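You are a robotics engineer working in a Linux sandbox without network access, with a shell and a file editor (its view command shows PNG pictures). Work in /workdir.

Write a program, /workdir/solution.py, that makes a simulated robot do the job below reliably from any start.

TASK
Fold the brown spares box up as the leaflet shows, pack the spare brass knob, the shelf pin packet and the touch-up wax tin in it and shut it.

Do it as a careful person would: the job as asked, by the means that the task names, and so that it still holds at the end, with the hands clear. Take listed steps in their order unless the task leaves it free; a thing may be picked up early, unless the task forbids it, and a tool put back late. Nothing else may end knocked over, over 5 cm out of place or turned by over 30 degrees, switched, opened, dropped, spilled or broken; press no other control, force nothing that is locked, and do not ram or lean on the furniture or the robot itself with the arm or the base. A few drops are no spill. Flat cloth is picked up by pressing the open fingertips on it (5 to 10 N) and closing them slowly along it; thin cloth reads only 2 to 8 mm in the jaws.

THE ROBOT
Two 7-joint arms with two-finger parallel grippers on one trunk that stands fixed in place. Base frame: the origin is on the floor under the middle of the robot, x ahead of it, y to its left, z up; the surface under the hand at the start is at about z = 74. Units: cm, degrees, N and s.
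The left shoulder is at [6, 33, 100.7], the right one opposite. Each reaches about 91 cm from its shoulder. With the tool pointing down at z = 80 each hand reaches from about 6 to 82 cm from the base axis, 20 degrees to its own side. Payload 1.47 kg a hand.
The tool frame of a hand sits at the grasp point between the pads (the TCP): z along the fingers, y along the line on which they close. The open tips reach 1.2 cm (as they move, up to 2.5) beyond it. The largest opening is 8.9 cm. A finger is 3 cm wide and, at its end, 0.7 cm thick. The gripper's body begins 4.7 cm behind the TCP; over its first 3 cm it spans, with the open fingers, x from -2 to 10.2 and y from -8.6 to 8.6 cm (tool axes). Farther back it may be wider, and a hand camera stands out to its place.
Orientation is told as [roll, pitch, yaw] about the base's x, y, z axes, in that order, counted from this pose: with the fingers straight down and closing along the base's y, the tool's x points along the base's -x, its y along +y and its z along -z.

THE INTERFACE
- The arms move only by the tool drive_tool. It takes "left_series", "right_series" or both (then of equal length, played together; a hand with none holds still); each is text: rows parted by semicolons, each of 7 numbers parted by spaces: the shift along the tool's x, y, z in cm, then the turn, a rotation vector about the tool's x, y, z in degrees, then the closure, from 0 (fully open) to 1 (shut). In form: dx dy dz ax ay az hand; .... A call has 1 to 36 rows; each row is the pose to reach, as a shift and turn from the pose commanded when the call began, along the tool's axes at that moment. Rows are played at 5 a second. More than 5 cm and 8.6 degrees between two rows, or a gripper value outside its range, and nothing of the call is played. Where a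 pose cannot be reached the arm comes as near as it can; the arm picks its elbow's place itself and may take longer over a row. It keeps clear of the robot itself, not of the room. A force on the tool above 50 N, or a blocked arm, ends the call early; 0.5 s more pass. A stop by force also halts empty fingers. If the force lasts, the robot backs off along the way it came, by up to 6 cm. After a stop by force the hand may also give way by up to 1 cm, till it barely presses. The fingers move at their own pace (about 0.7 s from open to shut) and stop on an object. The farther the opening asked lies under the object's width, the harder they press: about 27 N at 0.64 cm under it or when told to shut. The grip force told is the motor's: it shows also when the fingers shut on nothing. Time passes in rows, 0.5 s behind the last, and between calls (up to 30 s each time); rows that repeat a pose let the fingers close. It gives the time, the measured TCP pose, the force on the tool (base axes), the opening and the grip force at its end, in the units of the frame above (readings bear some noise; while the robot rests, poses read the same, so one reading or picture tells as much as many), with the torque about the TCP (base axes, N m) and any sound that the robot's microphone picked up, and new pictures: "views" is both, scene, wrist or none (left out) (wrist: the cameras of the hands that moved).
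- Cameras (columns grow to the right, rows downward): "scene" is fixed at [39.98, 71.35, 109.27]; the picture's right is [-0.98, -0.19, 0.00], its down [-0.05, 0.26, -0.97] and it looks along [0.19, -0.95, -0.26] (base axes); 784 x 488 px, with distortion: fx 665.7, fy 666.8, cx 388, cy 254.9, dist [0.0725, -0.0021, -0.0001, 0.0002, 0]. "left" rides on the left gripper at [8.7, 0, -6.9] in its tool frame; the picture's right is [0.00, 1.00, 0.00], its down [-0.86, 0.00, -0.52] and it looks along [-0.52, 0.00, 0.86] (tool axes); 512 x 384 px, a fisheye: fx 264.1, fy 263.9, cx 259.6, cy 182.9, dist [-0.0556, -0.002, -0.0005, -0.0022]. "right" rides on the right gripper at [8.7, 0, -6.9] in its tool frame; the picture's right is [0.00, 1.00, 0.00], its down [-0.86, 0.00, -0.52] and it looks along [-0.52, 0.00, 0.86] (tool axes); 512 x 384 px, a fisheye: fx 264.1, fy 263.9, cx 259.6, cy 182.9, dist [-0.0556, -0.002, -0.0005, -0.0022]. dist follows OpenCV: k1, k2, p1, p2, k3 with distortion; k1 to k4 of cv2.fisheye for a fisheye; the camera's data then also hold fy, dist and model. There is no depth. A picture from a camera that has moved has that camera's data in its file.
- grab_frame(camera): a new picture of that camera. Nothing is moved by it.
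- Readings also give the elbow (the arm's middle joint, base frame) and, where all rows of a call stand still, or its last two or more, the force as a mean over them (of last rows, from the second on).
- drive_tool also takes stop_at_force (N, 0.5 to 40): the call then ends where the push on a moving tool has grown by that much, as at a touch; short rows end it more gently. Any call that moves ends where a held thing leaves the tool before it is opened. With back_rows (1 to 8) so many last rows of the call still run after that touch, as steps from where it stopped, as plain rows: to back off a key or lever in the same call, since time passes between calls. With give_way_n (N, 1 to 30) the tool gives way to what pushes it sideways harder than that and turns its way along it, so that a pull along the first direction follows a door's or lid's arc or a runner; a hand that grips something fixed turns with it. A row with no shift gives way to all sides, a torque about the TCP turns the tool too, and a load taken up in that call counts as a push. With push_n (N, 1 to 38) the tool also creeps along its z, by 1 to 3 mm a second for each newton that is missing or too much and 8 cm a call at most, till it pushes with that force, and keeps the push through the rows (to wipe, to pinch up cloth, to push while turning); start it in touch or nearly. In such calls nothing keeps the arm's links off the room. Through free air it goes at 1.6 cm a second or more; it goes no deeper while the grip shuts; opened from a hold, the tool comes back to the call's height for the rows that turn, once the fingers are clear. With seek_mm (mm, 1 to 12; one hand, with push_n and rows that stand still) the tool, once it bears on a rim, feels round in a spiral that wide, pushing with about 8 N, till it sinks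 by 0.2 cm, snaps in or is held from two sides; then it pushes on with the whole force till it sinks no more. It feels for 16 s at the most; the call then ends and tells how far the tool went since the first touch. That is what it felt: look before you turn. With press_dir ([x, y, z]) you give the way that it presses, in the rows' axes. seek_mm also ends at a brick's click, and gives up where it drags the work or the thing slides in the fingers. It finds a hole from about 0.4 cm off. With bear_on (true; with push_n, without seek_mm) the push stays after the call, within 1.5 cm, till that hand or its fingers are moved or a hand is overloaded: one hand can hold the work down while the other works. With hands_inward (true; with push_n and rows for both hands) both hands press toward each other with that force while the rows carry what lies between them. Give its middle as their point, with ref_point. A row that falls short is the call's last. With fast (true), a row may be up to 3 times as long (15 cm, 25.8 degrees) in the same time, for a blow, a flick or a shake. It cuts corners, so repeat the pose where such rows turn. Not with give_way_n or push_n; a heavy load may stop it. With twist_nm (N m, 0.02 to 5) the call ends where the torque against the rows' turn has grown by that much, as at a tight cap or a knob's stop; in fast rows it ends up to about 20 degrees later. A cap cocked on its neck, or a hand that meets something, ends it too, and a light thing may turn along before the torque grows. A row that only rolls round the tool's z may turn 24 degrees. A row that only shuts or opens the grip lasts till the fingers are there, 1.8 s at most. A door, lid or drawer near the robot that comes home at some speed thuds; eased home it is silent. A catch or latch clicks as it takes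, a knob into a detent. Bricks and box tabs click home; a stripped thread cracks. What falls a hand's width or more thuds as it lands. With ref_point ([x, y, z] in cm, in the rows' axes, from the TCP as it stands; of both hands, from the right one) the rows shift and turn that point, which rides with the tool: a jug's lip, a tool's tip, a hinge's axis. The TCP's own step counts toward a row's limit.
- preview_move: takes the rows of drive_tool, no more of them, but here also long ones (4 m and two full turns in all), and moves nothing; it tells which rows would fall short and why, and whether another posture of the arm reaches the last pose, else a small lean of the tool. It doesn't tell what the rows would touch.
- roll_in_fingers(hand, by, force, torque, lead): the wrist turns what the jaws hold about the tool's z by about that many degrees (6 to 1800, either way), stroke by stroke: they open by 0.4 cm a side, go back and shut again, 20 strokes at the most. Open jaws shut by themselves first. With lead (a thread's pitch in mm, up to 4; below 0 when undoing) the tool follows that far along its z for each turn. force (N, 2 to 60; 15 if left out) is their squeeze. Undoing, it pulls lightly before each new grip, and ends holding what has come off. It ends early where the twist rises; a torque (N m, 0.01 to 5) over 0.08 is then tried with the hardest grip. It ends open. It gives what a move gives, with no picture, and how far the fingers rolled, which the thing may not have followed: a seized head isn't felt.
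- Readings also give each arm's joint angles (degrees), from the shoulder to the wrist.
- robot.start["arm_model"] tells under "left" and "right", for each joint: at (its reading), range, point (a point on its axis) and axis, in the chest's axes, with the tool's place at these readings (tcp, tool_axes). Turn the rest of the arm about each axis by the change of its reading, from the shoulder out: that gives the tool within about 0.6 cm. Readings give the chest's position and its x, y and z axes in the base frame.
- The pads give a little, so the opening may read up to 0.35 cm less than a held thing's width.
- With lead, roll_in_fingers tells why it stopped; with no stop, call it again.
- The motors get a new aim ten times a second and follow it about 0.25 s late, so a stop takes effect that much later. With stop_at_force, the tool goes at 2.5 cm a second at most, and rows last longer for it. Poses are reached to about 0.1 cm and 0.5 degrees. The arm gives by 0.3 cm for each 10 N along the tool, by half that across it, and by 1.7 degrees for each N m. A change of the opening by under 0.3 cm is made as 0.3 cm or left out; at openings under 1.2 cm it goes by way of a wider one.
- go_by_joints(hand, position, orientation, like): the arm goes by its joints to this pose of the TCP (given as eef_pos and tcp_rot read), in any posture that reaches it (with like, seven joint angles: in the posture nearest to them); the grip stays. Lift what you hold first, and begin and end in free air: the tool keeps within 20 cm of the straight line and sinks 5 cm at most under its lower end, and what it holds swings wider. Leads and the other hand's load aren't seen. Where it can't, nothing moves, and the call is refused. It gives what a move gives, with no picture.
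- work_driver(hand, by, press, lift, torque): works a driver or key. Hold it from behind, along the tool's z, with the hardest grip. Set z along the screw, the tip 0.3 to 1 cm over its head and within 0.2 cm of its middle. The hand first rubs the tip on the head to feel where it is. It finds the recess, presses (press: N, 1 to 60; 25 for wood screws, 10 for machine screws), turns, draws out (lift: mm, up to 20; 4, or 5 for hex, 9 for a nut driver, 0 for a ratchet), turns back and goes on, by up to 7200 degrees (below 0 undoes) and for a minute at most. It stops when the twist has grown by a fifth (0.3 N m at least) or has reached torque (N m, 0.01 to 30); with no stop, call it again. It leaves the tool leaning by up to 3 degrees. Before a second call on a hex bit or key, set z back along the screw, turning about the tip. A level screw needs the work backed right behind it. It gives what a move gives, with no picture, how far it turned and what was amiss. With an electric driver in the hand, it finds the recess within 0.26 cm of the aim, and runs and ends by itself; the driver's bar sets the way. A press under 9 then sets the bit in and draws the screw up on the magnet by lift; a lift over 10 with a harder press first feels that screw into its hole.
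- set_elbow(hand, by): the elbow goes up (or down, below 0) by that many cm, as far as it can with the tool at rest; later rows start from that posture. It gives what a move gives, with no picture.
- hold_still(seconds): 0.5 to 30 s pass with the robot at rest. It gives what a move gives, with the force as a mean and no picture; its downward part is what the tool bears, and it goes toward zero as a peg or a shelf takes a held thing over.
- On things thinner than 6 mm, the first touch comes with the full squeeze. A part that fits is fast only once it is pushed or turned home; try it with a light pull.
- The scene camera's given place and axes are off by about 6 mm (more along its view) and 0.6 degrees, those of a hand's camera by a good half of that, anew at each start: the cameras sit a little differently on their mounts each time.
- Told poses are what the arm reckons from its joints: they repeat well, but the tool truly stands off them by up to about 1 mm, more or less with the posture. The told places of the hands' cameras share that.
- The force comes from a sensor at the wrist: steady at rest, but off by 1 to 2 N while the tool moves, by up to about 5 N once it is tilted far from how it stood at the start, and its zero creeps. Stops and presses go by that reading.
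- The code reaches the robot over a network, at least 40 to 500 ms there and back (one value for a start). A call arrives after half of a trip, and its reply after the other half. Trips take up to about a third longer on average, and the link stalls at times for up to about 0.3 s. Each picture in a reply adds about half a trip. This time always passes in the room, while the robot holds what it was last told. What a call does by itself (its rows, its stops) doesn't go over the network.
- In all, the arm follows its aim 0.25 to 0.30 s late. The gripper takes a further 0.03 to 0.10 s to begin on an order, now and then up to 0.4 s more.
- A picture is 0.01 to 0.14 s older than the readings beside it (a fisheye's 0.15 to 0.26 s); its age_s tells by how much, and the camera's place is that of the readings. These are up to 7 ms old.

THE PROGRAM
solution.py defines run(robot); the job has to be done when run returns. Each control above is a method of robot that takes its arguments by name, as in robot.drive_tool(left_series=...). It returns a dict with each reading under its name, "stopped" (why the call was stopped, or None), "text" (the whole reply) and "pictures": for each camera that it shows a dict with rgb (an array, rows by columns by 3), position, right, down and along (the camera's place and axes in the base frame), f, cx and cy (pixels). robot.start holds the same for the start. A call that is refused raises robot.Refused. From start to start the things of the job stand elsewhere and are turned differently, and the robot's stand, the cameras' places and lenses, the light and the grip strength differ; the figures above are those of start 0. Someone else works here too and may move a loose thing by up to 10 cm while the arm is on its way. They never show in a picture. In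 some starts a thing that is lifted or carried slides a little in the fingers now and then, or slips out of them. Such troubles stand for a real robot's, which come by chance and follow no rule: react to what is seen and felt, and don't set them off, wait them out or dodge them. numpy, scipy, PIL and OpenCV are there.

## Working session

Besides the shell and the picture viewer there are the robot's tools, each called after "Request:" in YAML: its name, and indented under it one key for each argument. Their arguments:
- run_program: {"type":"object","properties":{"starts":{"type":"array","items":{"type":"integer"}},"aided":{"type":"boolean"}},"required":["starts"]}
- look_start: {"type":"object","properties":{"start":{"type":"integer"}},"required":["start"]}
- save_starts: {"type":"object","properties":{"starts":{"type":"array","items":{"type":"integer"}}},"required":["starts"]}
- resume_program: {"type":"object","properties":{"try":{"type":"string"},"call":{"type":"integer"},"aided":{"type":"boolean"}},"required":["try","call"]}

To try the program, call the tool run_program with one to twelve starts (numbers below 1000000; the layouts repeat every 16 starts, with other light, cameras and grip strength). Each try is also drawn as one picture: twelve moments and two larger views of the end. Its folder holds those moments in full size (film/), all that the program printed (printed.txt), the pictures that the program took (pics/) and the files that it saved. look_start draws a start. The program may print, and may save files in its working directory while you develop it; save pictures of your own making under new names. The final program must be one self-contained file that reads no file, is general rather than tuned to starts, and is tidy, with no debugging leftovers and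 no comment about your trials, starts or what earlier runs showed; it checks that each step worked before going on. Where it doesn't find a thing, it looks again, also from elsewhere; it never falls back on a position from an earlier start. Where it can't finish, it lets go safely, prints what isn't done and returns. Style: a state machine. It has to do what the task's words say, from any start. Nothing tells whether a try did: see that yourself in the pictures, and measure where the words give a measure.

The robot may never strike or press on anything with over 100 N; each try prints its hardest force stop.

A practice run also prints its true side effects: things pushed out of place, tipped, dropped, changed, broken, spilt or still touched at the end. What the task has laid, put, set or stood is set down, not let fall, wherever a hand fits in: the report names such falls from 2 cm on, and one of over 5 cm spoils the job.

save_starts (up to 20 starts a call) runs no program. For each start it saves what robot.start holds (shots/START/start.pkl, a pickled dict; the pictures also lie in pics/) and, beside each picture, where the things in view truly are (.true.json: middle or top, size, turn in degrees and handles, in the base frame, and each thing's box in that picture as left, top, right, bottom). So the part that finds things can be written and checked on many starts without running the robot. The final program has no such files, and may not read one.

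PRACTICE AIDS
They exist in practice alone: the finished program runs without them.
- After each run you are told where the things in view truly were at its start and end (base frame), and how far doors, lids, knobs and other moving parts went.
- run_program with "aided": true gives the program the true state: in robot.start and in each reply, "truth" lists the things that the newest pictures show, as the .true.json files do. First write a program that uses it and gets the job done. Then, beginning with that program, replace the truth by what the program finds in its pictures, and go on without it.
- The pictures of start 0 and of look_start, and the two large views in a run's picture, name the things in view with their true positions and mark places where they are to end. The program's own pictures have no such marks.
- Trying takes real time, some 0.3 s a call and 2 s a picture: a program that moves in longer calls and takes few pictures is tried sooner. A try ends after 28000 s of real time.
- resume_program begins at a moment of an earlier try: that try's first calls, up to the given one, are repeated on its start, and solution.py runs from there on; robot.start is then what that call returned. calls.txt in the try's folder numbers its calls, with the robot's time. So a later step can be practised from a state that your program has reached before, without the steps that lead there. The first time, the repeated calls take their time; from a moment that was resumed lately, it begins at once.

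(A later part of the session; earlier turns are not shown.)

Request:
run_program:
  starts: [16,48,34,50,38,39,41,42,43,44,46,19]
  aided: true

```text
start 16: the program ran to its end; ended at 273 s after 210 calls; force stops 0; side effects: none; picture: runs/049_start16/film.png
truly, at the start (base frame, cm): brown spares box middle [60.2, -16.4, 74.1], turned 159.0 degrees; spare brass knob middle [55.8, 15.2, 75.8], turned -113.0 degrees; brown spares box inside top [60.2, -16.6, 74.3], turned 159.0 degrees; shelf pin packet middle [63.0, 12.1, 75.3], turned -107.0 degrees; touch-up wax tin middle [70.2, 9.1, 75.3], turned -113.0 degrees; brown spares box back wall middle [56.8, -25.4, 74.1], turned to -0.0 degrees (shut 90.0, open 0.0); brown spares box right back ear middle [47.0, -21.6, 74.1], turned to 0.0 degrees (shut 90.0, open 0.0); brown spares box lid middle [53.7, -33.9, 74.1], turned to -0.0 degrees (shut 90.0, open 0.0); brown spares box right lid wing middle [44.7, -30.8, 74.1], turned to 0.0 degrees (shut 90.0, open 0.0); brown spares box right side middle [50.3, -12.7, 74.1], turned to -0.0 degrees (shut 90.0, open 0.0); brown spares box left back ear middle [66.7, -29.0, 74.1], turned to 0.0 degrees (shut 90.0, open 0.0); brown spares box left lid wing middle [62.5, -37.5, 74.1], turned to 0.0 degrees (shut 90.0, open 0.0); brown spares box left side middle [70.1, -20.1, 74.1], turned to -0.0 degrees (shut 90.0, open 0.0); brown spares box lid flap middle [50.6, -41.9, 74.1], turned to 0.0 degrees (shut 90.0, open 0.0); brown spares box front wall middle [63.6, -7.5, 74.1], turned to -0.0 degrees (shut 90.0, open 0.0); brown spares box right front ear middle [53.8, -3.6, 74.1], turned to -0.0 degrees (shut 90.0, open 0.0)
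truly, at the end (base frame, cm): brown spares box middle [45.9, -15.1, 74.2], turned -177.0 degrees; spare brass knob middle [55.8, 15.2, 75.8], turned -113.0 degrees; brown spares box inside top [45.9, -15.3, 74.3], turned -177.0 degrees; shelf pin packet middle [63.0, 12.1, 75.3], turned -107.0 degrees; touch-up wax tin middle [70.2, 9.1, 75.3], turned -113.0 degrees; brown spares box lid flap middle [47.2, -42.3, 74.2], turned to -0.0 degrees (shut 90.0, open 0.0); brown spares box inner wall middle [45.1, -0.1, 74.2], turned to 0.0 degrees (shut 90.0, open 0.0); brown spares box lid middle [46.8, -33.7, 74.2], turned to 0.0 degrees (shut 90.0, open 0.0); brown spares box wall top middle [45.3, -2.8, 74.2], turned to -0.0 degrees (shut 90.0, open 0.0); brown spares box left lid wing middle [56.3, -33.6, 74.2], turned to -0.0 degrees (shut 90.0, open 0.0); brown spares box front wall middle [45.4, -5.6, 74.2], turned to 0.0 degrees (shut 90.0, open 0.0); brown spares box right lid wing middle [37.3, -34.5, 74.1], turned to 0.0 degrees (shut 90.0, open 0.0); brown spares box back wall middle [46.4, -24.7, 74.2], turned to -0.0 degrees (shut 90.0, open 0.0); brown spares box left front ear middle [55.9, -4.9, 74.2], turned to 0.0 degrees (shut 90.0, open 0.0); brown spares box right front ear middle [34.9, -5.9, 74.1], turned to 0.9 degrees (shut 90.0, open 0.0); brown spares box left back ear middle [56.9, -24.1, 74.2], turned to 0.2 degrees (shut 90.0, open 0.0)
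truly, parts that move: brown spares box back wall turns from 90 (shut) to 0 (open) degrees: -0 at the start, -0.1 to -0 on the way, -0 at the end; brown spares box right back ear turns from 90 (shut) to 0 (open) degrees: 0 at the start, 0 to 0.1 on the way, 0.1 at the end; brown spares box lid turns from 90 (shut) to 0 (open) degrees: -0 at the start, -0 to 0.3 on the way, 0 at the end; brown spares box right lid wing turns from 90 (shut) to 0 (open) degrees: 0 at the start, 0 to 0 on the way, 0 at the end; brown spares box right side turns from 90 (shut) to 0 (open) degrees: -0 at the start, -5.3 to 3.3 on the way, -1.5 at the end; brown spares box left back ear turns from 90 (shut) to 0 (open) degrees: 0 at the start, 0 to 0.2 on the way, 0.2 at the end; brown spares box left lid wing turns from 90 (shut) to 0 (open) degrees: 0 at the start, 0 to 0 on the way, -0 at the end; brown spares box left side turns from 90 (shut) to 0 (open) degrees: -0 at the start, -4.6 to 5.3 on the way, -1.3 at the end
FAILED start_sides the near side stands at -7 degrees call 58
FAILED start_sides the far side stands at -2 degrees call 87
FAILED start_sides the far side stands at -3 degrees call 129
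FAILED start_sides the far side stands at -3 degrees call 171
FAILED start_sides the far side stands at -3 degrees call 200
Gave up at the step "start_sides": the far side stands at -3 degrees. Not done: fold the box, pack the spare brass knob, pack the shelf pin packet, pack the touch-up wax tin, shut the lid.

start 48: the program ran to its end; ended at 647 s after 358 calls; force stops 0; side effects: none; picture: runs/049_start48/film.png
truly, at the start (base frame, cm): brown spares box middle [60.2, -16.4, 74.1], turned 159.0 degrees; spare brass knob middle [55.8, 15.2, 75.8], turned -113.0 degrees; brown spares box inside top [60.2, -16.6, 74.3], turned 159.0 degrees; shelf pin packet middle [63.0, 12.1, 75.3], turned -107.0 degrees; touch-up wax tin middle [70.2, 9.1, 75.3], turned -113.0 degrees; brown spares box right back ear middle [47.0, -21.6, 74.1], turned to 0.0 degrees (shut 90.0, open 0.0); brown spares box right side middle [50.3, -12.7, 74.1], turned to -0.0 degrees (shut 90.0, open 0.0); spares dish middle [63.0, 12.1, 74.7], turned -113.0 degrees; brown spares box right lid wing middle [44.7, -30.8, 74.1], turned to 0.0 degrees (shut 90.0, open 0.0); brown spares box right front ear middle [53.8, -3.6, 74.1], turned to -0.0 degrees (shut 90.0, open 0.0); brown spares box back wall middle [56.8, -25.4, 74.1], turned to -0.0 degrees (shut 90.0, open 0.0); brown spares box lid middle [53.7, -33.9, 74.1], turned to -0.0 degrees (shut 90.0, open 0.0); brown spares box front wall middle [63.6, -7.5, 74.1], turned to -0.0 degrees (shut 90.0, open 0.0); brown spares box inner wall middle [65.5, -2.4, 74.1], turned to 0.0 degrees (shut 90.0, open 0.0); brown spares box wall top middle [64.6, -4.9, 74.1], turned to -0.0 degrees (shut 90.0, open 0.0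); brown spares box lid flap middle [50.6, -41.9, 74.1], turned to 0.0 degrees (shut 90.0, open 0.0)
truly, at the end (base frame, cm): brown spares box middle [49.9, -11.5, 74.1], turned -176.0 degrees; brown spares box inside top [49.9, -11.6, 74.3], turned -176.0 degrees; brown spares box wall top middle [49.5, -4.6, 79.0], turned to 85.3 degrees (shut 90.0, open 0.0); brown spares box front wall middle [49.4, -4.3, 76.6], turned to 89.4 degrees (shut 90.0, open 0.0); brown spares box lid flap middle [49.5, -5.3, 77.0], turned to 90.2 degrees (shut 90.0, open 0.0); brown spares box inner wall middle [49.5, -5.0, 76.6], turned to 93.8 degrees (shut 90.0, open 0.0); spares dish middle [63.0, 12.1, 74.7], turned -113.0 degrees; brown spares box lid middle [49.9, -12.0, 79.0], turned to 90.0 degrees (shut 90.0, open 0.0); brown spares box right lid wing middle [42.2, -12.2, 77.2], turned to 87.8 degrees (shut 90.0, open 0.0); brown spares box left side middle [58.0, -10.9, 76.6], turned to 89.9 degrees (shut 90.0, open 0.0); brown spares box right side middle [41.8, -12.0, 76.6], turned to 89.9 degrees (shut 90.0, open 0.0); brown spares box back wall middle [50.4, -18.6, 76.6], turned to 89.9 degrees (shut 90.0, open 0.0)
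truly, parts that move: brown spares box right back ear turns from 90 (shut) to 0 (open) degrees: 0 at the start, -12.3 to 151.9 on the way, 89.6 at the end; brown spares box right side turns from 90 (shut) to 0 (open) degrees: -0 at the start, -2.1 to 142.1 on the way, 89.9 at the end; brown spares box right lid wing turns from 90 (shut) to 0 (open) degrees: 0 at the start, 0 to 104.6 on the way, 87.8 at the end; brown spares box right front ear turns from 90 (shut) to 0 (open) degrees: -0 at the start, -12 to 145.6 on the way, 89.6 at the end; brown spares box back wall turns from 90 (shut) to 0 (open) degrees: -0 at the start, -0.5 to 90.5 on the way, 89.9 at the end; brown spares box lid turns from 90 (shut) to 0 (open) degrees: -0 at the start, -0.2 to 90 on the way, 90 at the end; brown spares box front wall turns from 90 (shut) to 0 (open) degrees: -0 at the start, -0 to 93.3 on the way, 89.4 at the end; brown spares box inner wall turns from 90 (shut) to 0 (open) degrees: 0 at the start, 0 to 104.9 on the way, 93.8 at the end
The box is folded, packed and shut.

start 34: the program ran to its end; ended at 787 s after 389 calls; force stops 0; side effects: none; picture: runs/049_start34/film.png
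truly, at the start (base frame, cm): brown spares box middle [63.5, -9.5, 74.1], turned 149.0 degrees; spare brass knob middle [59.1, 26.1, 75.8], turned -73.0 degrees; brown spares box inside top [63.4, -9.6, 74.3], turned 149.0 degrees; shelf pin packet middle [66.5, 28.4, 75.3], turned -67.0 degrees; touch-up wax tin middle [74.0, 30.7, 75.3], turned -73.0 degrees; brown spares box right back ear middle [49.6, -12.3, 74.1], turned to 0.0 degrees (shut 90.0, open 0.0); brown spares box right lid wing middle [45.6, -20.9, 74.1], turned to 0.0 degrees (shut 90.0, open 0.0); brown spares box right side middle [54.4, -4.1, 74.1], turned to -0.0 degrees (shut 90.0, open 0.0); brown spares box back wall middle [58.6, -17.7, 74.1], turned to -0.0 degrees (shut 90.0, open 0.0); brown spares box lid middle [54.0, -25.5, 74.1], turned to 0.0 degrees (shut 90.0, open 0.0); brown spares box lid flap middle [49.6, -32.9, 74.1], turned to 0.0 degrees (shut 90.0, open 0.0); brown spares box right front ear middle [59.4, 4.3, 74.1], turned to -0.0 degrees (shut 90.0, open 0.0); brown spares box left lid wing middle [62.0, -30.6, 74.1], turned to 0.0 degrees (shut 90.0, open 0.0); brown spares box left back ear middle [67.7, -23.1, 74.1], turned to 0.0 degrees (shut 90.0, open 0.0); brown spares box front wall middle [68.4, -1.2, 74.1], turned to -0.0 degrees (shut 90.0, open 0.0); brown spares box left side middle [72.6, -14.9, 74.1], turned to -0.0 degrees (shut 90.0, open 0.0)
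truly, at the end (base frame, cm): brown spares box middle [50.2, -4.5, 74.1], turned -174.0 degrees; brown spares box inside top [50.2, -4.7, 74.3], turned -174.0 degrees; brown spares box wall top middle [49.5, 2.3, 79.0], turned to 86.2 degrees (shut 90.0, open 0.0); brown spares box front wall middle [49.5, 2.6, 76.6], turned to 89.5 degrees (shut 90.0, open 0.0); brown spares box inner wall middle [49.5, 2.0, 76.6], turned to 94.3 degrees (shut 90.0, open 0.0); brown spares box lid flap middle [49.6, 1.6, 77.0], turned to 87.0 degrees (shut 90.0, open 0.0); brown spares box lid middle [50.2, -5.1, 79.0], turned to 91.5 degrees (shut 90.0, open 0.0); brown spares box right lid wing middle [42.5, -5.6, 77.1], turned to 87.8 degrees (shut 90.0, open 0.0); brown spares box left lid wing middle [57.9, -4.1, 77.1], turned to 87.8 degrees (shut 90.0, open 0.0); brown spares box right side middle [42.1, -5.3, 76.6], turned to 90.0 degrees (shut 90.0, open 0.0); brown spares box left side middle [58.3, -3.7, 76.6], turned to 90.0 degrees (shut 90.0, open 0.0); spares dish middle [66.5, 28.4, 74.7], turned -73.0 degrees; brown spares box back wall middle [50.9, -11.7, 76.6], turned to 88.5 degrees (shut 90.0, open 0.0); spares box leaflet middle [90.0, -14.8, 87.3], turned -94.0 degrees
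truly, parts that move: brown spares box right back ear turns from 90 (shut) to 0 (open) degrees: 0 at the start, -13.7 to 151.2 on the way, 89.5 at the end; brown spares box right lid wing turns from 90 (shut) to 0 (open) degrees: 0 at the start, 0 to 104.7 on the way, 87.8 at the end; brown spares box right side turns from 90 (shut) to 0 (open) degrees: -0 at the start, -1.1 to 142.8 on the way, 90 at the end; brown spares box back wall turns from 90 (shut) to 0 (open) degrees: -0 at the start, -0.7 to 90.5 on the way, 88.5 at the end; brown spares box lid turns from 90 (shut) to 0 (open) degrees: 0 at the start, -0.2 to 91.5 on the way, 91.5 at the end; brown spares box lid flap turns from 90 (shut) to 0 (open) degrees: 0 at the start, 0 to 115.4 on the way, 87 at the end; brown spares box right front ear turns from 90 (shut) to 0 (open) degrees: -0 at the start, -13.4 to 145.1 on the way, 89.6 at the end; brown spares box left lid wing turns from 90 (shut) to 0 (open) degrees: 0 at the start, 0 to 105 on the way, 87.8 at the end
FAILED start_sides the far side stands at 1 degrees call 58
The box is folded, packed and shut.

start 50: the program ran to its end; ended at 707 s after 360 calls; force stops 0; side effects: none; picture: runs/049_start50/film.png
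truly, at the start (base frame, cm): brown spares box middle [63.5, -9.5, 74.1], turned 149.0 degrees; spare brass knob middle [59.1, 26.1, 75.8], turned -73.0 degrees; brown spares box inside top [63.4, -9.6, 74.3], turned 149.0 degrees; shelf pin packet middle [66.6, 28.4, 75.3], turned -67.0 degrees; touch-up wax tin middle [74.0, 30.7, 75.3], turned -73.0 degrees; brown spares box right back ear middle [49.6, -12.3, 74.1], turned to 0.0 degrees (shut 90.0, open 0.0); brown spares box right side middle [54.4, -4.1, 74.1], turned to -0.0 degrees (shut 90.0, open 0.0); brown spares box right lid wing middle [45.6, -20.9, 74.1], turned to 0.0 degrees (shut 90.0, open 0.0); brown spares box right front ear middle [59.4, 4.3, 74.1], turned to -0.0 degrees (shut 90.0, open 0.0); brown spares box back wall middle [58.6, -17.7, 74.1], turned to -0.0 degrees (shut 90.0, open 0.0); brown spares box lid middle [54.0, -25.5, 74.1], turned to 0.0 degrees (shut 90.0, open 0.0); brown spares box front wall middle [68.4, -1.3, 74.1], turned to -0.0 degrees (shut 90.0, open 0.0); spares dish middle [66.6, 28.4, 74.7], turned -73.0 degrees; brown spares box wall top middle [69.8, 1.1, 74.1], turned to -0.0 degrees (shut 90.0, open 0.0); brown spares box inner wall middle [71.2, 3.4, 74.1], turned to 0.0 degrees (shut 90.0, open 0.0); brown spares box lid flap middle [49.6, -32.9, 74.1], turned to 0.0 degrees (shut 90.0, open 0.0)
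truly, at the end (base frame, cm): brown spares box middle [50.3, -6.2, 74.1], turned -179.0 degrees; brown spares box inside top [50.3, -6.4, 74.3], turned -179.0 degrees; brown spares box wall top middle [50.2, 0.6, 79.0], turned to 87.0 degrees (shut 90.0, open 0.0); brown spares box front wall middle [50.2, 0.9, 76.6], turned to 89.4 degrees (shut 90.0, open 0.0); brown spares box inner wall middle [50.2, 0.2, 76.6], turned to 92.2 degrees (shut 90.0, open 0.0); brown spares box lid flap middle [50.2, -0.1, 77.0], turned to 89.5 degrees (shut 90.0, open 0.0); brown spares box lid middle [50.3, -6.8, 78.9], turned to 90.4 degrees (shut 90.0, open 0.0); brown spares box left lid wing middle [58.1, -6.3, 77.1], turned to 87.6 degrees (shut 90.0, open 0.0); brown spares box right lid wing middle [42.5, -6.6, 77.1], turned to 87.6 degrees (shut 90.0, open 0.0); brown spares box left side middle [58.5, -6.1, 76.6], turned to 89.1 degrees (shut 90.0, open 0.0); brown spares box right side middle [42.1, -6.4, 76.6], turned to 89.1 degrees (shut 90.0, open 0.0); spares dish middle [66.6, 28.4, 74.7], turned -73.0 degrees; brown spares box back wall middle [50.5, -13.4, 76.6], turned to 89.6 degrees (shut 90.0, open 0.0); brown spares box right back ear middle [45.0, -13.2, 76.6], turned to 89.6 degrees (shut 90.0, open 0.0)
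truly, parts that move: brown spares box right back ear turns from 90 (shut) to 0 (open) degrees: 0 at the start, -13.1 to 152.4 on the way, 89.6 at the end; brown spares box right side turns from 90 (shut) to 0 (open) degrees: -0 at the start, -0 to 142.6 on the way, 89.1 at the end; brown spares box right lid wing turns from 90 (shut) to 0 (open) degrees: 0 at the start, 0 to 104.5 on the way, 87.6 at the end; brown spares box right front ear turns from 90 (shut) to 0 (open) degrees: -0 at the start, -12.9 to 146.5 on the way, 89.6 at the end; brown spares box back wall turns from 90 (shut) to 0 (open) degrees: -0 at the start, -0.6 to 90.5 on the way, 89.6 at the end; brown spares box lid turns from 90 (shut) to 0 (open) degrees: 0 at the start, -0.2 to 90.4 on the way, 90.4 at the end; brown spares box front wall turns from 90 (shut) to 0 (open) degrees: -0 at the start, -0.1 to 92.9 on the way, 89.4 at the end; brown spares box wall top turns from 90 (shut) to 0 (open) degrees: -0 at the start, -0 to 98 on the way, 87 at the end
The box is folded, packed and shut.

start 38: the program ran to its end; ended at 716 s after 358 calls; force stops 0; side effects: none; picture: runs/049_start38/film.png
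truly, at the start (base frame, cm): brown spares box middle [64.9, -4.3, 74.1], turned -178.0 degrees; spare brass knob middle [58.0, 19.7, 75.8], turned -7.0 degrees; brown spares box inside top [65.0, -4.5, 74.3], turned -178.0 degrees; shelf pin packet middle [58.9, 27.4, 75.3], turned -1.0 degrees; touch-up wax tin middle [59.9, 35.2, 75.3], turned -7.0 degrees; brown spares box right back ear middle [54.7, -14.1, 74.1], turned to 0.0 degrees (shut 90.0, open 0.0); brown spares box right side middle [54.4, -4.6, 74.1], turned to -0.0 degrees (shut 90.0, open 0.0); brown spares box right lid wing middle [56.0, -23.5, 74.1], turned to 0.0 degrees (shut 90.0, open 0.0); brown spares box back wall middle [65.2, -13.9, 74.1], turned to -0.0 degrees (shut 90.0, open 0.0); brown spares box right front ear middle [54.1, 5.1, 74.1], turned to -0.0 degrees (shut 90.0, open 0.0); brown spares box lid middle [65.5, -22.9, 74.1], turned to 0.0 degrees (shut 90.0, open 0.0); spares dish middle [58.9, 27.4, 74.7], turned -7.0 degrees; brown spares box lid flap middle [65.7, -31.5, 74.1], turned to 0.0 degrees (shut 90.0, open 0.0); brown spares box front wall middle [64.7, 5.3, 74.1], turned to -0.0 degrees (shut 90.0, open 0.0); brown spares box wall top middle [64.6, 8.0, 74.1], turned to -0.0 degrees (shut 90.0, open 0.0)
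truly, at the end (base frame, cm): brown spares box middle [50.9, -7.3, 74.1], turned -177.0 degrees; brown spares box inside top [50.9, -7.4, 74.3], turned -177.0 degrees; brown spares box wall top middle [50.5, -0.4, 79.0], turned to 86.2 degrees (shut 90.0, open 0.0); brown spares box front wall middle [50.5, -0.1, 76.6], turned to 89.5 degrees (shut 90.0, open 0.0); brown spares box inner wall middle [50.6, -0.8, 76.6], turned to 94.0 degrees (shut 90.0, open 0.0); brown spares box lid flap middle [50.6, -1.1, 77.0], turned to 87.8 degrees (shut 90.0, open 0.0); spares dish middle [58.9, 27.4, 74.7], turned -7.0 degrees; brown spares box lid middle [51.0, -7.8, 79.0], turned to 91.1 degrees (shut 90.0, open 0.0); brown spares box right lid wing middle [43.2, -8.0, 77.1], turned to 87.8 degrees (shut 90.0, open 0.0); brown spares box left side middle [59.1, -6.8, 76.6], turned to 90.0 degrees (shut 90.0, open 0.0); brown spares box right side middle [42.8, -7.7, 76.6], turned to 90.0 degrees (shut 90.0, open 0.0); brown spares box back wall middle [51.3, -14.5, 76.6], turned to 88.9 degrees (shut 90.0, open 0.0); spares box leaflet middle [88.2, -2.4, 87.3], turned -92.0 degrees
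truly, parts that move: brown spares box right back ear turns from 90 (shut) to 0 (open) degrees: 0 at the start, -11.7 to 150.9 on the way, 89.5 at the end; brown spares box right side turns from 90 (shut) to 0 (open) degrees: -0 at the start, -3 to 141.8 on the way, 90 at the end; brown spares box right lid wing turns from 90 (shut) to 0 (open) degrees: 0 at the start, 0 to 104.6 on the way, 87.8 at the end; brown spares box back wall turns from 90 (shut) to 0 (open) degrees: -0 at the start, -0.7 to 90.5 on the way, 88.9 at the end; brown spares box right front ear turns from 90 (shut) to 0 (open) degrees: -0 at the start, -11.4 to 147.5 on the way, 89.6 at the end; brown spares box lid turns from 90 (shut) to 0 (open) degrees: 0 at the start, -0.1 to 91.1 on the way, 91.1 at the end; brown spares box lid flap turns from 90 (shut) to 0 (open) degrees: 0 at the start, 0 to 112.4 on the way, 87.8 at the end; brown spares box front wall turns from 90 (shut) to 0 (open) degrees: -0 at the start, -0 to 93.1 on the way, 89.5 at the end
The box is folded, packed and shut.

start 39: the program ran to its end; ended at 826 s after 427 calls; force stops 1, the hardest at 50 N; side effects: none; picture: runs/049_start39/film.png
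truly, at the start (base frame, cm): brown spares box middle [64.2, -5.4, 74.1], turned -163.0 degrees; spare brass knob middle [76.0, 29.0, 75.8], turned 126.0 degrees; brown spares box inside top [64.3, -5.5, 74.3], turned -163.0 degrees; shelf pin packet middle [69.7, 24.4, 75.3], turned 132.0 degrees; touch-up wax tin middle [63.4, 19.8, 75.3], turned 126.0 degrees; brown spares box right side middle [54.1, -8.5, 74.1], turned to -0.0 degrees (shut 90.0, open 0.0); brown spares box right back ear middle [57.0, -17.6, 74.1], turned to 0.0 degrees (shut 90.0, open 0.0); brown spares box right front ear middle [51.2, 0.8, 74.1], turned to -0.0 degrees (shut 90.0, open 0.0); brown spares box right lid wing middle [60.8, -26.3, 74.1], turned to 0.0 degrees (shut 90.0, open 0.0); brown spares box back wall middle [67.1, -14.5, 74.1], turned to -0.0 degrees (shut 90.0, open 0.0); brown spares box front wall middle [61.4, 3.8, 74.1], turned to -0.0 degrees (shut 90.0, open 0.0); brown spares box lid middle [69.7, -23.1, 74.1], turned to 0.0 degrees (shut 90.0, open 0.0); brown spares box wall top middle [60.5, 6.4, 74.1], turned to -0.0 degrees (shut 90.0, open 0.0); brown spares box inner wall middle [59.7, 9.0, 74.1], turned to 0.0 degrees (shut 90.0, open 0.0); brown spares box lid flap middle [72.3, -31.3, 74.1], turned to 0.0 degrees (shut 90.0, open 0.0); brown spares box left side middle [74.3, -2.2, 74.1], turned to -0.0 degrees (shut 90.0, open 0.0)
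truly, at the end (base frame, cm): brown spares box middle [50.6, -4.6, 74.1], turned -175.0 degrees; brown spares box inside top [50.7, -4.7, 74.3], turned -175.0 degrees; brown spares box wall top middle [50.1, 2.3, 79.0], turned to 86.8 degrees (shut 90.0, open 0.0); brown spares box front wall middle [50.1, 2.6, 76.6], turned to 89.4 degrees (shut 90.0, open 0.0); brown spares box lid flap middle [50.2, 1.5, 77.0], turned to 88.3 degrees (shut 90.0, open 0.0); brown spares box lid middle [50.7, -5.1, 78.9], turned to 91.0 degrees (shut 90.0, open 0.0); brown spares box right lid wing middle [42.9, -5.5, 77.1], turned to 87.8 degrees (shut 90.0, open 0.0); brown spares box left lid wing middle [58.4, -4.2, 77.1], turned to 87.8 degrees (shut 90.0, open 0.0); brown spares box right side middle [42.5, -5.2, 76.6], turned to 90.0 degrees (shut 90.0, open 0.0); brown spares box left side middle [58.8, -3.9, 76.6], turned to 90.0 degrees (shut 90.0, open 0.0); spares dish middle [69.6, 24.5, 74.7], turned 125.0 degrees; brown spares box back wall middle [51.2, -11.7, 76.6], turned to 89.1 degrees (shut 90.0, open 0.0)
truly, parts that move: brown spares box right side turns from 90 (shut) to 0 (open) degrees: -0 at the start, -4.5 to 141.8 on the way, 90 at the end; brown spares box right back ear turns from 90 (shut) to 0 (open) degrees: 0 at the start, -11.6 to 151.8 on the way, 89.5 at the end; brown spares box right front ear turns from 90 (shut) to 0 (open) degrees: -0 at the start, -11.3 to 146.9 on the way, 89.6 at the end; brown spares box right lid wing turns from 90 (shut) to 0 (open) degrees: 0 at the start, 0 to 104.4 on the way, 87.8 at the end; brown spares box back wall turns from 90 (shut) to 0 (open) degrees: -0 at the start, -0.7 to 90.5 on the way, 89.1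 at the end; brown spares box front wall turns from 90 (shut) to 0 (open) degrees: -0 at the start, -0.1 to 93.1 on the way, 89.4 at the end; brown spares box lid turns from 90 (shut) to 0 (open) degrees: 0 at the start, -0.2 to 91 on the way, 91 at the end; brown spares box wall top turns from 90 (shut) to 0 (open) degrees: -0 at the start, -0 to 98.5 on the way, 86.8 at the end
FAILED start_sides a move was stopped: stopped in row 2 (right hand): the force on the tool passed its limit at 50 N (the readings are from after the stop); the commanded pose is now the measured one call 52
FAILED start_sides the near side stands at -8 degrees call 82
The box is folded, packed and shut.

start 41: the program ran to its end; ended at 657 s after 373 calls; force stops 0; side effects: none; picture: runs/049_start41/film.png
truly, at the start (base frame, cm): brown spares box middle [64.3, -5.3, 74.1], turned -174.0 degrees; spare brass knob middle [72.8, 30.0, 75.8], turned -114.0 degrees; brown spares box inside top [64.3, -5.4, 74.3], turned -174.0 degrees; shelf pin packet middle [80.0, 26.9, 75.3], turned -108.0 degrees; touch-up wax tin middle [87.1, 23.7, 75.3], turned -114.0 degrees; brown spares box right side middle [53.8, -6.4, 74.1], turned to -0.0 degrees (shut 90.0, open 0.0); brown spares box right back ear middle [54.8, -15.9, 74.1], turned to 0.0 degrees (shut 90.0, open 0.0); brown spares box right front ear middle [52.8, 3.3, 74.1], turned to -0.0 degrees (shut 90.0, open 0.0); brown spares box right lid wing middle [56.8, -25.1, 74.1], turned to 0.0 degrees (shut 90.0, open 0.0); brown spares box back wall middle [65.3, -14.8, 74.1], turned to -0.0 degrees (shut 90.0, open 0.0); brown spares box front wall middle [63.3, 4.3, 74.1], turned to -0.0 degrees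 (shut 90.0, open 0.0); brown spares box wall top middle [63.0, 7.0, 74.1], turned to -0.0 degrees (shut 90.0, open 0.0); brown spares box lid middle [66.3, -23.8, 74.1], turned to 0.0 degrees (shut 90.0, open 0.0); brown spares box inner wall middle [62.7, 9.7, 74.1], turned to 0.0 degrees (shut 90.0, open 0.0); brown spares box left side middle [74.8, -4.2, 74.1], turned to -0.0 degrees (shut 90.0, open 0.0); brown spares box left back ear middle [75.8, -13.6, 74.1], turned to 0.0 degrees (shut 90.0, open 0.0)
truly, at the end (base frame, cm): brown spares box middle [57.2, -4.8, 74.1], turned -180.0 degrees; brown spares box inside top [57.2, -4.9, 74.3], turned -180.0 degrees; brown spares box wall top middle [57.2, 2.1, 79.0], turned to 85.6 degrees (shut 90.0, open 0.0); brown spares box front wall middle [57.2, 2.4, 76.6], turned to 89.5 degrees (shut 90.0, open 0.0); brown spares box inner wall middle [57.2, 1.8, 76.6], turned to 94.9 degrees (shut 90.0, open 0.0); brown spares box lid flap middle [57.2, 1.4, 77.0], turned to 87.7 degrees (shut 90.0, open 0.0); brown spares box lid middle [57.2, -5.3, 79.0], turned to 90.8 degrees (shut 90.0, open 0.0); brown spares box right lid wing middle [49.5, -5.1, 77.1], turned to 87.8 degrees (shut 90.0, open 0.0); brown spares box left lid wing middle [65.0, -5.0, 77.1], turned to 87.8 degrees (shut 90.0, open 0.0); brown spares box right side middle [49.1, -4.8, 76.6], turned to 90.0 degrees (shut 90.0, open 0.0); brown spares box left side middle [65.4, -4.7, 76.6], turned to 89.9 degrees (shut 90.0, open 0.0); spares dish middle [80.0, 26.9, 74.7], turned -114.0 degrees; brown spares box back wall middle [57.3, -12.0, 76.6], turned to 89.1 degrees (shut 90.0, open 0.0)
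truly, parts that move: brown spares box right side turns from 90 (shut) to 0 (open) degrees: -0 at the start, -4.5 to 143.2 on the way, 90 at the end; brown spares box right back ear turns from 90 (shut) to 0 (open) degrees: 0 at the start, -14.5 to 152.9 on the way, 90 at the end; brown spares box right front ear turns from 90 (shut) to 0 (open) degrees: -0 at the start, -14.3 to 147.1 on the way, 89.6 at the end; brown spares box right lid wing turns from 90 (shut) to 0 (open) degrees: 0 at the start, 0 to 105.1 on the way, 87.8 at the end; brown spares box back wall turns from 90 (shut) to 0 (open) degrees: -0 at the start, -0.8 to 90.5 on the way, 89.1 at the end; brown spares box front wall turns from 90 (shut) to 0 (open) degrees: -0 at the start, -0.1 to 93.1 on the way, 89.5 at the end; brown spares box wall top turns from 90 (shut) to 0 (open) degrees: -0 at the start, -0 to 98.2 on the way, 85.6 at the end; brown spares box lid turns from 90 (shut) to 0 (open) degrees: 0 at the start, 0 to 90.8 on the way, 90.8 at the end
The box is folded, packed and shut.

start 42: the program ran to its end; ended at 741 s after 357 calls; force stops 0; side effects: none; picture: runs/049_start42/film.png
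truly, at the start (base frame, cm): brown spares box middle [48.2, -5.3, 74.1], turned 150.0 degrees; spare brass knob middle [44.4, 35.4, 75.8], turned 177.0 degrees; brown spares box inside top [48.2, -5.4, 74.3], turned 150.0 degrees; shelf pin packet middle [44.0, 27.6, 75.3], turned -177.0 degrees; touch-up wax tin middle [43.6, 19.8, 75.3], turned 177.0 degrees; spares dish middle [44.0, 27.6, 74.7], turned 177.0 degrees; brown spares box back wall middle [43.4, -13.6, 74.1], turned to -0.0 degrees (shut 90.0, open 0.0); brown spares box right side middle [39.1, 0.0, 74.1], turned to -0.0 degrees (shut 90.0, open 0.0); brown spares box right back ear middle [34.3, -8.2, 74.1], turned to 0.0 degrees (shut 90.0, open 0.0); brown spares box left side middle [57.4, -10.6, 74.1], turned to -0.0 degrees (shut 90.0, open 0.0); brown spares box left back ear middle [52.6, -18.8, 74.1], turned to 0.0 degrees (shut 90.0, open 0.0); brown spares box front wall middle [53.0, 3.0, 74.1], turned to -0.0 degrees (shut 90.0, open 0.0); brown spares box lid middle [38.9, -21.4, 74.1], turned to -0.0 degrees (shut 90.0, open 0.0); brown spares box wall top middle [54.4, 5.4, 74.1], turned to -0.0 degrees (shut 90.0, open 0.0); brown spares box right front ear middle [44.0, 8.4, 74.1], turned to -0.0 degrees (shut 90.0, open 0.0); brown spares box right lid wing middle [30.5, -16.9, 74.1], turned to 0.0 degrees (shut 90.0, open 0.0)
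truly, at the end (base frame, cm): brown spares box middle [49.9, -6.5, 74.1], turned -175.0 degrees; brown spares box inside top [49.9, -6.6, 74.3], turned -175.0 degrees; brown spares box wall top middle [49.3, 0.4, 79.0], turned to 85.0 degrees (shut 90.0, open 0.0); brown spares box front wall middle [49.2, 0.7, 76.6], turned to 89.4 degrees (shut 90.0, open 0.0); brown spares box inner wall middle [49.3, 0.0, 76.6], turned to 94.4 degrees (shut 90.0, open 0.0); brown spares box lid flap middle [49.3, -0.4, 77.0], turned to 89.0 degrees (shut 90.0, open 0.0); spares dish middle [44.0, 27.6, 74.7], turned 177.0 degrees; brown spares box lid middle [50.0, -7.0, 79.0], turned to 90.6 degrees (shut 90.0, open 0.0); brown spares box right lid wing middle [42.2, -7.4, 77.2], turned to 87.8 degrees (shut 90.0, open 0.0); brown spares box left lid wing middle [57.7, -6.0, 77.2], turned to 87.8 degrees (shut 90.0, open 0.0); brown spares box right side middle [41.8, -7.2, 76.6], turned to 90.0 degrees (shut 90.0, open 0.0); brown spares box left side middle [58.0, -5.7, 76.6], turned to 90.0 degrees (shut 90.0, open 0.0); brown spares box back wall middle [50.6, -13.6, 76.6], turned to 89.2 degrees (shut 90.0, open 0.0); spares box leaflet middle [85.2, -15.4, 87.3], turned -81.0 degrees
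truly, parts that move: brown spares box back wall turns from 90 (shut) to 0 (open) degrees: -0 at the start, -0.4 to 90.5 on the way, 89.2 at the end; brown spares box right side turns from 90 (shut) to 0 (open) degrees: -0 at the start, -0 to 143.4 on the way, 90 at the end; brown spares box right back ear turns from 90 (shut) to 0 (open) degrees: 0 at the start, -14.5 to 154.1 on the way, 90.3 at the end; brown spares box left side turns from 90 (shut) to 0 (open) degrees: -0 at the start, -0 to 141.9 on the way, 90 at the end; brown spares box left back ear turns from 90 (shut) to 0 (open) degrees: 0 at the start, -11.5 to 153.2 on the way, 90.1 at the end; brown spares box front wall turns from 90 (shut) to 0 (open) degrees: -0 at the start, -0 to 92.4 on the way, 89.4 at the end; brown spares box lid turns from 90 (shut) to 0 (open) degrees: -0 at the start, -0.2 to 90.6 on the way, 90.6 at the end; brown spares box wall top turns from 90 (shut) to 0 (open) degrees: -0 at the start, -0 to 97.9 on the way, 85 at the end
The box is folded, packed and shut.

start 43: the program ran to its end; ended at 778 s after 379 calls; force stops 0; side effects: none; picture: runs/049_start43/film.png
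truly, at the start (base frame, cm): brown spares box middle [52.0, -18.9, 74.1], turned -154.0 degrees; spare brass knob middle [62.2, 8.7, 75.8], turned 1.0 degrees; brown spares box inside top [52.1, -19.1, 74.3], turned -154.0 degrees; shelf pin packet middle [62.0, 16.5, 75.3], turned 7.0 degrees; touch-up wax tin middle [61.9, 24.3, 75.3], turned 1.0 degrees; brown spares box back wall middle [56.2, -27.5, 74.1], turned to -0.0 degrees (shut 90.0, open 0.0); brown spares box right back ear middle [46.7, -32.1, 74.1], turned to 0.0 degrees (shut 90.0, open 0.0); brown spares box right side middle [42.5, -23.6, 74.1], turned to 0.0 degrees (shut 90.0, open 0.0); brown spares box right lid wing middle [51.8, -40.1, 74.1], turned to 0.0 degrees (shut 90.0, open 0.0); brown spares box lid middle [60.2, -35.6, 74.1], turned to 0.0 degrees (shut 90.0, open 0.0); brown spares box left back ear middle [65.7, -22.8, 74.1], turned to 0.0 degrees (shut 90.0, open 0.0); brown spares box front wall middle [47.8, -10.3, 74.1], turned to -0.0 degrees (shut 90.0, open 0.0); brown spares box right front ear middle [38.2, -14.8, 74.1], turned to -0.0 degrees (shut 90.0, open 0.0); brown spares box left side middle [61.5, -14.3, 74.1], turned to -0.0 degrees (shut 90.0, open 0.0); brown spares box wall top middle [46.6, -7.9, 74.1], turned to -0.0 degrees (shut 90.0, open 0.0); brown spares box left lid wing middle [68.9, -31.7, 74.1], turned to 0.0 degrees (shut 90.0, open 0.0)
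truly, at the end (base frame, cm): brown spares box middle [50.8, -13.4, 74.1], turned -178.0 degrees; brown spares box inside top [50.8, -13.6, 74.3], turned -178.0 degrees; brown spares box wall top middle [50.6, -6.5, 79.0], turned to 84.3 degrees (shut 90.0, open 0.0); brown spares box front wall middle [50.6, -6.2, 76.6], turned to 89.5 degrees (shut 90.0, open 0.0); brown spares box inner wall middle [50.6, -6.9, 76.6], turned to 96.2 degrees (shut 90.0, open 0.0); brown spares box lid flap middle [50.7, -7.3, 77.0], turned to 87.5 degrees (shut 90.0, open 0.0); spares dish middle [62.0, 16.5, 74.7], turned 1.0 degrees; brown spares box lid middle [50.8, -14.0, 79.0], turned to 91.0 degrees (shut 90.0, open 0.0); brown spares box right lid wing middle [43.1, -13.9, 77.1], turned to 87.8 degrees (shut 90.0, open 0.0); brown spares box left lid wing middle [58.6, -13.5, 77.1], turned to 87.8 degrees (shut 90.0, open 0.0); brown spares box right side middle [42.7, -13.6, 76.6], turned to 90.0 degrees (shut 90.0, open 0.0); brown spares box left side middle [59.0, -13.2, 76.6], turned to 90.0 degrees (shut 90.0, open 0.0); brown spares box back wall middle [51.0, -20.6, 76.6], turned to 88.9 degrees (shut 90.0, open 0.0); brown spares box right back ear middle [45.6, -20.4, 76.5], turned to 89.5 degrees (shut 90.0, open 0.0); spares box leaflet middle [87.1, -27.5, 87.3], turned -95.0 degrees
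truly, parts that move: brown spares box back wall turns from 90 (shut) to 0 (open) degrees: -0 at the start, -0.5 to 90.5 on the way, 88.9 at the end; brown spares box right back ear turns from 90 (shut) to 0 (open) degrees: 0 at the start, -11.8 to 153.8 on the way, 89.5 at the end; brown spares box right side turns from 90 (shut) to 0 (open) degrees: 0 at the start, -0.6 to 141.8 on the way, 90 at the end; brown spares box right lid wing turns from 90 (shut) to 0 (open) degrees: 0 at the start, 0 to 104.5 on the way, 87.8 at the end; brown spares box lid turns from 90 (shut) to 0 (open) degrees: 0 at the start, -0.2 to 91 on the way, 91 at the end; brown spares box left back ear turns from 90 (shut) to 0 (open) degrees: 0 at the start, -11.3 to 151.7 on the way, 90 at the end; brown spares box front wall turns from 90 (shut) to 0 (open) degrees: -0 at the start, -0 to 93.1 on the way, 89.5 at the end; brown spares box right front ear turns from 90 (shut) to 0 (open) degrees: -0 at the start, -11.5 to 145.3 on the way, 89.6 at the end
The box is folded, packed and shut.

start 44: the program ran to its end; ended at 679 s after 382 calls; force stops 1, the hardest at 50 N; side effects: none; picture: runs/049_start44/film.png
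truly, at the start (base frame, cm): brown spares box middle [49.3, -12.8, 74.1], turned 156.0 degrees; spare brass knob middle [46.4, 11.5, 75.8], turned -58.0 degrees; brown spares box inside top [49.3, -13.0, 74.3], turned 156.0 degrees; shelf pin packet middle [53.1, 15.6, 75.3], turned -52.0 degrees; touch-up wax tin middle [59.7, 19.7, 75.3], turned -58.0 degrees; brown spares box back wall middle [45.5, -21.6, 74.1], turned to -0.0 degrees (shut 90.0, open 0.0); brown spares box lid middle [41.8, -29.9, 74.1], turned to 0.0 degrees (shut 90.0, open 0.0); brown spares box left back ear middle [55.1, -25.8, 74.1], turned to 0.0 degrees (shut 90.0, open 0.0); brown spares box right back ear middle [35.9, -17.3, 74.1], turned to 0.0 degrees (shut 90.0, open 0.0); brown spares box left lid wing middle [50.4, -34.0, 74.1], turned to 0.0 degrees (shut 90.0, open 0.0); brown spares box left side middle [59.0, -17.1, 74.1], turned to -0.0 degrees (shut 90.0, open 0.0); brown spares box right lid wing middle [33.0, -26.3, 74.1], turned to 0.0 degrees (shut 90.0, open 0.0); brown spares box right side middle [39.7, -8.5, 74.1], turned to -0.0 degrees (shut 90.0, open 0.0); brown spares box lid flap middle [38.3, -37.7, 74.1], turned to 0.0 degrees (shut 90.0, open 0.0); brown spares box front wall middle [53.2, -4.1, 74.1], turned to -0.0 degrees (shut 90.0, open 0.0); brown spares box wall top middle [54.3, -1.6, 74.1], turned to -0.0 degrees (shut 90.0, open 0.0)
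truly, at the end (base frame, cm): brown spares box middle [50.8, -16.2, 74.1], turned -180.0 degrees; brown spares box inside top [50.8, -16.4, 74.3], turned -180.0 degrees; brown spares box wall top middle [50.8, -9.3, 79.0], turned to 84.2 degrees (shut 90.0, open 0.0); spares dish middle [53.1, 15.6, 74.7], turned -58.0 degrees; brown spares box front wall middle [50.8, -9.0, 76.6], turned to 89.5 degrees (shut 90.0, open 0.0); brown spares box inner wall middle [50.8, -9.7, 76.7], turned to 95.4 degrees (shut 90.0, open 0.0); brown spares box lid flap middle [50.8, -10.1, 77.0], turned to 88.3 degrees (shut 90.0, open 0.0); brown spares box lid middle [50.8, -16.8, 79.0], turned to 91.0 degrees (shut 90.0, open 0.0); brown spares box left lid wing middle [58.6, -16.5, 77.2], turned to 87.8 degrees (shut 90.0, open 0.0); brown spares box right lid wing middle [43.0, -16.5, 77.2], turned to 87.8 degrees (shut 90.0, open 0.0); brown spares box left side middle [59.0, -16.2, 76.6], turned to 90.0 degrees (shut 90.0, open 0.0); brown spares box right side middle [42.7, -16.2, 76.6], turned to 90.0 degrees (shut 90.0, open 0.0); brown spares box back wall middle [50.8, -23.4, 76.6], turned to 88.9 degrees (shut 90.0, open 0.0); spares box leaflet middle [82.4, -3.1, 87.3], turned -95.0 degrees
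truly, parts that move: brown spares box back wall turns from 90 (shut) to 0 (open) degrees: -0 at the start, -0.7 to 90.5 on the way, 88.9 at the end; brown spares box lid turns from 90 (shut) to 0 (open) degrees: 0 at the start, -0.2 to 91 on the way, 91 at the end; brown spares box left back ear turns from 90 (shut) to 0 (open) degrees: 0 at the start, -11.5 to 150.9 on the way, 90 at the end; brown spares box right back ear turns from 90 (shut) to 0 (open) degrees: 0 at the start, -14.7 to 154.4 on the way, 90 at the end; brown spares box left lid wing turns from 90 (shut) to 0 (open) degrees: 0 at the start, 0 to 105.6 on the way, 87.8 at the end; brown spares box left side turns from 90 (shut) to 0 (open) degrees: -0 at the start, -0 to 141.9 on the way, 90 at the end; brown spares box right lid wing turns from 90 (shut) to 0 (open) degrees: 0 at the start, 0 to 104.9 on the way, 87.8 at the end; brown spares box right side turns from 90 (shut) to 0 (open) degrees: -0 at the start, -0.1 to 143.2 on the way, 90 at the end
FAILED start_sides a move was stopped: stopped in row 3 (right hand): the force on the tool passed its limit at 50 N (the readings are from after the stop); the commanded pose is now the measured one call 51
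The box is folded, packed and shut.

start 46: the program ran to its end; ended at 752 s after 362 calls; force stops 0; side effects: none; picture: runs/049_start46/film.png
truly, at the start (base frame, cm): brown spares box middle [62.2, -2.1, 74.1], turned 132.0 degrees; spare brass knob middle [55.7, 39.3, 75.8], turned -165.0 degrees; brown spares box inside top [62.1, -2.2, 74.3], turned 132.0 degrees; shelf pin packet middle [57.7, 31.8, 75.3], turned -159.0 degrees; touch-up wax tin middle [59.8, 24.3, 75.3], turned -165.0 degrees; brown spares box right lid wing middle [41.8, -7.8, 74.1], turned to 0.0 degrees (shut 90.0, open 0.0); brown spares box lid middle [48.5, -14.6, 74.1], turned to -0.0 degrees (shut 90.0, open 0.0); brown spares box right back ear middle [48.1, -0.7, 74.1], turned to 0.0 degrees (shut 90.0, open 0.0); brown spares box back wall middle [55.1, -8.5, 74.1], turned to -0.0 degrees (shut 90.0, open 0.0); brown spares box lid flap middle [42.1, -20.4, 74.1], turned to 0.0 degrees (shut 90.0, open 0.0); brown spares box left lid wing middle [54.7, -21.9, 74.1], turned to 0.0 degrees (shut 90.0, open 0.0); brown spares box right side middle [55.1, 5.7, 74.1], turned to 0.0 degrees (shut 90.0, open 0.0); brown spares box left back ear middle [62.3, -16.3, 74.1], turned to 0.0 degrees (shut 90.0, open 0.0); brown spares box left side middle [69.3, -9.9, 74.1], turned to -0.0 degrees (shut 90.0, open 0.0); brown spares box right front ear middle [62.3, 12.3, 74.1], turned to -0.0 degrees (shut 90.0, open 0.0); brown spares box front wall middle [69.3, 4.4, 74.1], turned to -0.0 degrees (shut 90.0, open 0.0)
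truly, at the end (base frame, cm): brown spares box inside top [49.8, -4.8, 74.3], turned -173.0 degrees; brown spares box wall top middle [48.9, 2.2, 79.0], turned to 86.7 degrees (shut 90.0, open 0.0); brown spares box front wall middle [48.9, 2.5, 76.6], turned to 89.5 degrees (shut 90.0, open 0.0); brown spares box inner wall middle [48.9, 1.9, 76.6], turned to 93.8 degrees (shut 90.0, open 0.0); brown spares box lid flap middle [49.0, 1.5, 77.0], turned to 87.4 degrees (shut 90.0, open 0.0); brown spares box lid middle [49.8, -5.2, 78.9], turned to 91.2 degrees (shut 90.0, open 0.0); spares dish middle [57.7, 31.8, 74.7], turned -165.0 degrees; brown spares box left lid wing middle [57.5, -3.9, 77.1], turned to 87.8 degrees (shut 90.0, open 0.0); brown spares box right lid wing middle [42.1, -5.9, 77.1], turned to 87.8 degrees (shut 90.0, open 0.0); brown spares box left side middle [57.9, -3.6, 76.6], turned to 90.0 degrees (shut 90.0, open 0.0); brown spares box right side middle [41.7, -5.6, 76.6], turned to 90.0 degrees (shut 90.0, open 0.0); brown spares box back wall middle [50.7, -11.8, 76.6], turned to 88.8 degrees (shut 90.0, open 0.0)
truly, parts that move: brown spares box right lid wing turns from 90 (shut) to 0 (open) degrees: 0 at the start, 0 to 104.4 on the way, 87.8 at the end; brown spares box lid turns from 90 (shut) to 0 (open) degrees: -0 at the start, -0.2 to 91.2 on the way, 91.2 at the end; brown spares box right back ear turns from 90 (shut) to 0 (open) degrees: 0 at the start, -11.7 to 153 on the way, 89.6 at the end; brown spares box back wall turns from 90 (shut) to 0 (open) degrees: -0 at the start, -0.5 to 90.5 on the way, 88.8 at the end; brown spares box lid flap turns from 90 (shut) to 0 (open) degrees: 0 at the start, 0 to 113.7 on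 the way, 87.4 at the end; brown spares box left lid wing turns from 90 (shut) to 0 (open) degrees: 0 at the start, 0 to 104.7 on the way, 87.8 at the end; brown spares box right side turns from 90 (shut) to 0 (open) degrees: 0 at the start, -1.9 to 141.9 on the way, 90 at the end; brown spares box left back ear turns from 90 (shut) to 0 (open) degrees: 0 at the start, -10.5 to 153.8 on the way, 90.2 at the end
The box is folded, packed and shut.

start 19: the program ran to its end; ended at 675 s after 354 calls; force stops 0; side effects: none; picture: runs/049_start19/film.png
truly, at the start (base frame, cm): brown spares box middle [57.3, -7.0, 74.1], turned -178.0 degrees; spare brass knob middle [56.7, 33.4, 75.8], turned -147.0 degrees; brown spares box inside top [57.3, -7.2, 74.3], turned -178.0 degrees; shelf pin packet middle [61.0, 26.9, 75.3], turned -141.0 degrees; touch-up wax tin middle [65.2, 20.3, 75.3], turned -147.0 degrees; brown spares box right back ear middle [47.1, -16.9, 74.1], turned to 0.0 degrees (shut 90.0, open 0.0); brown spares box right side middle [46.7, -7.4, 74.1], turned to -0.0 degrees (shut 90.0, open 0.0); brown spares box right lid wing middle [48.5, -26.3, 74.1], turned to 0.0 degrees (shut 90.0, open 0.0); brown spares box back wall middle [57.7, -16.6, 74.1], turned to -0.0 degrees (shut 90.0, open 0.0); brown spares box right front ear middle [46.4, 2.3, 74.1], turned to -0.0 degrees (shut 90.0, open 0.0); brown spares box lid middle [58.0, -25.6, 74.1], turned to 0.0 degrees (shut 90.0, open 0.0); brown spares box front wall middle [56.9, 2.6, 74.1], turned to -0.0 degrees (shut 90.0, open 0.0); spares dish middle [61.0, 26.9, 74.7], turned -147.0 degrees; brown spares box lid flap middle [58.3, -34.2, 74.1], turned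 to 0.0 degrees (shut 90.0, open 0.0); brown spares box wall top middle [56.8, 5.3, 74.1], turned to -0.0 degrees (shut 90.0, open 0.0); brown spares box left back ear middle [68.2, -16.1, 74.1], turned to 0.0 degrees (shut 90.0, open 0.0)
truly, at the end (base frame, cm): brown spares box middle [50.7, -5.3, 74.1], turned -176.0 degrees; brown spares box inside top [50.7, -5.5, 74.3], turned -176.0 degrees; brown spares box wall top middle [50.1, 1.5, 79.0], turned to 86.7 degrees (shut 90.0, open 0.0); brown spares box front wall middle [50.1, 1.8, 76.6], turned to 89.4 degrees (shut 90.0, open 0.0); brown spares box inner wall middle [50.2, 1.2, 76.6], turned to 92.9 degrees (shut 90.0, open 0.0); brown spares box lid flap middle [50.2, 0.7, 77.0], turned to 87.8 degrees (shut 90.0, open 0.0); spares dish middle [61.0, 26.9, 74.7], turned -147.0 degrees; brown spares box lid middle [50.7, -5.9, 78.9], turned to 91.6 degrees (shut 90.0, open 0.0); brown spares box right lid wing middle [42.9, -6.2, 77.1], turned to 87.7 degrees (shut 90.0, open 0.0); brown spares box left lid wing middle [58.4, -5.1, 77.1], turned to 87.8 degrees (shut 90.0, open 0.0); brown spares box right side middle [42.5, -5.9, 76.6], turned to 89.5 degrees (shut 90.0, open 0.0); brown spares box left side middle [58.8, -4.7, 76.6], turned to 90.0 degrees (shut 90.0, open 0.0); brown spares box back wall middle [51.2, -12.5, 76.6], turned to 88.4 degrees (shut 90.0, open 0.0); brown spares box right back ear middle [45.7, -12.6, 76.6], turned to 89.5 degrees (shut 90.0, open 0.0)
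truly, parts that move: brown spares box right back ear turns from 90 (shut) to 0 (open) degrees: 0 at the start, -12.9 to 151.4 on the way, 89.5 at the end; brown spares box right side turns from 90 (shut) to 0 (open) degrees: -0 at the start, -3 to 142.5 on the way, 89.5 at the end; brown spares box right lid wing turns from 90 (shut) to 0 (open) degrees: 0 at the start, 0 to 104.7 on the way, 87.7 at the end; brown spares box back wall turns from 90 (shut) to 0 (open) degrees: -0 at the start, -0.7 to 90.5 on the way, 88.4 at the end; brown spares box right front ear turns from 90 (shut) to 0 (open) degrees: -0 at the start, -12.7 to 146.1 on the way, 89.6 at the end; brown spares box lid turns from 90 (shut) to 0 (open) degrees: 0 at the start, -0.2 to 91.6 on the way, 91.6 at the end; brown spares box front wall turns from 90 (shut) to 0 (open) degrees: -0 at the start, -0.1 to 94 on the way, 89.4 at the end; brown spares box lid flap turns from 90 (shut) to 0 (open) degrees: 0 at the start, 0 to 115.2 on the way, 87.8 at the end
The box is folded, packed and shut.
```

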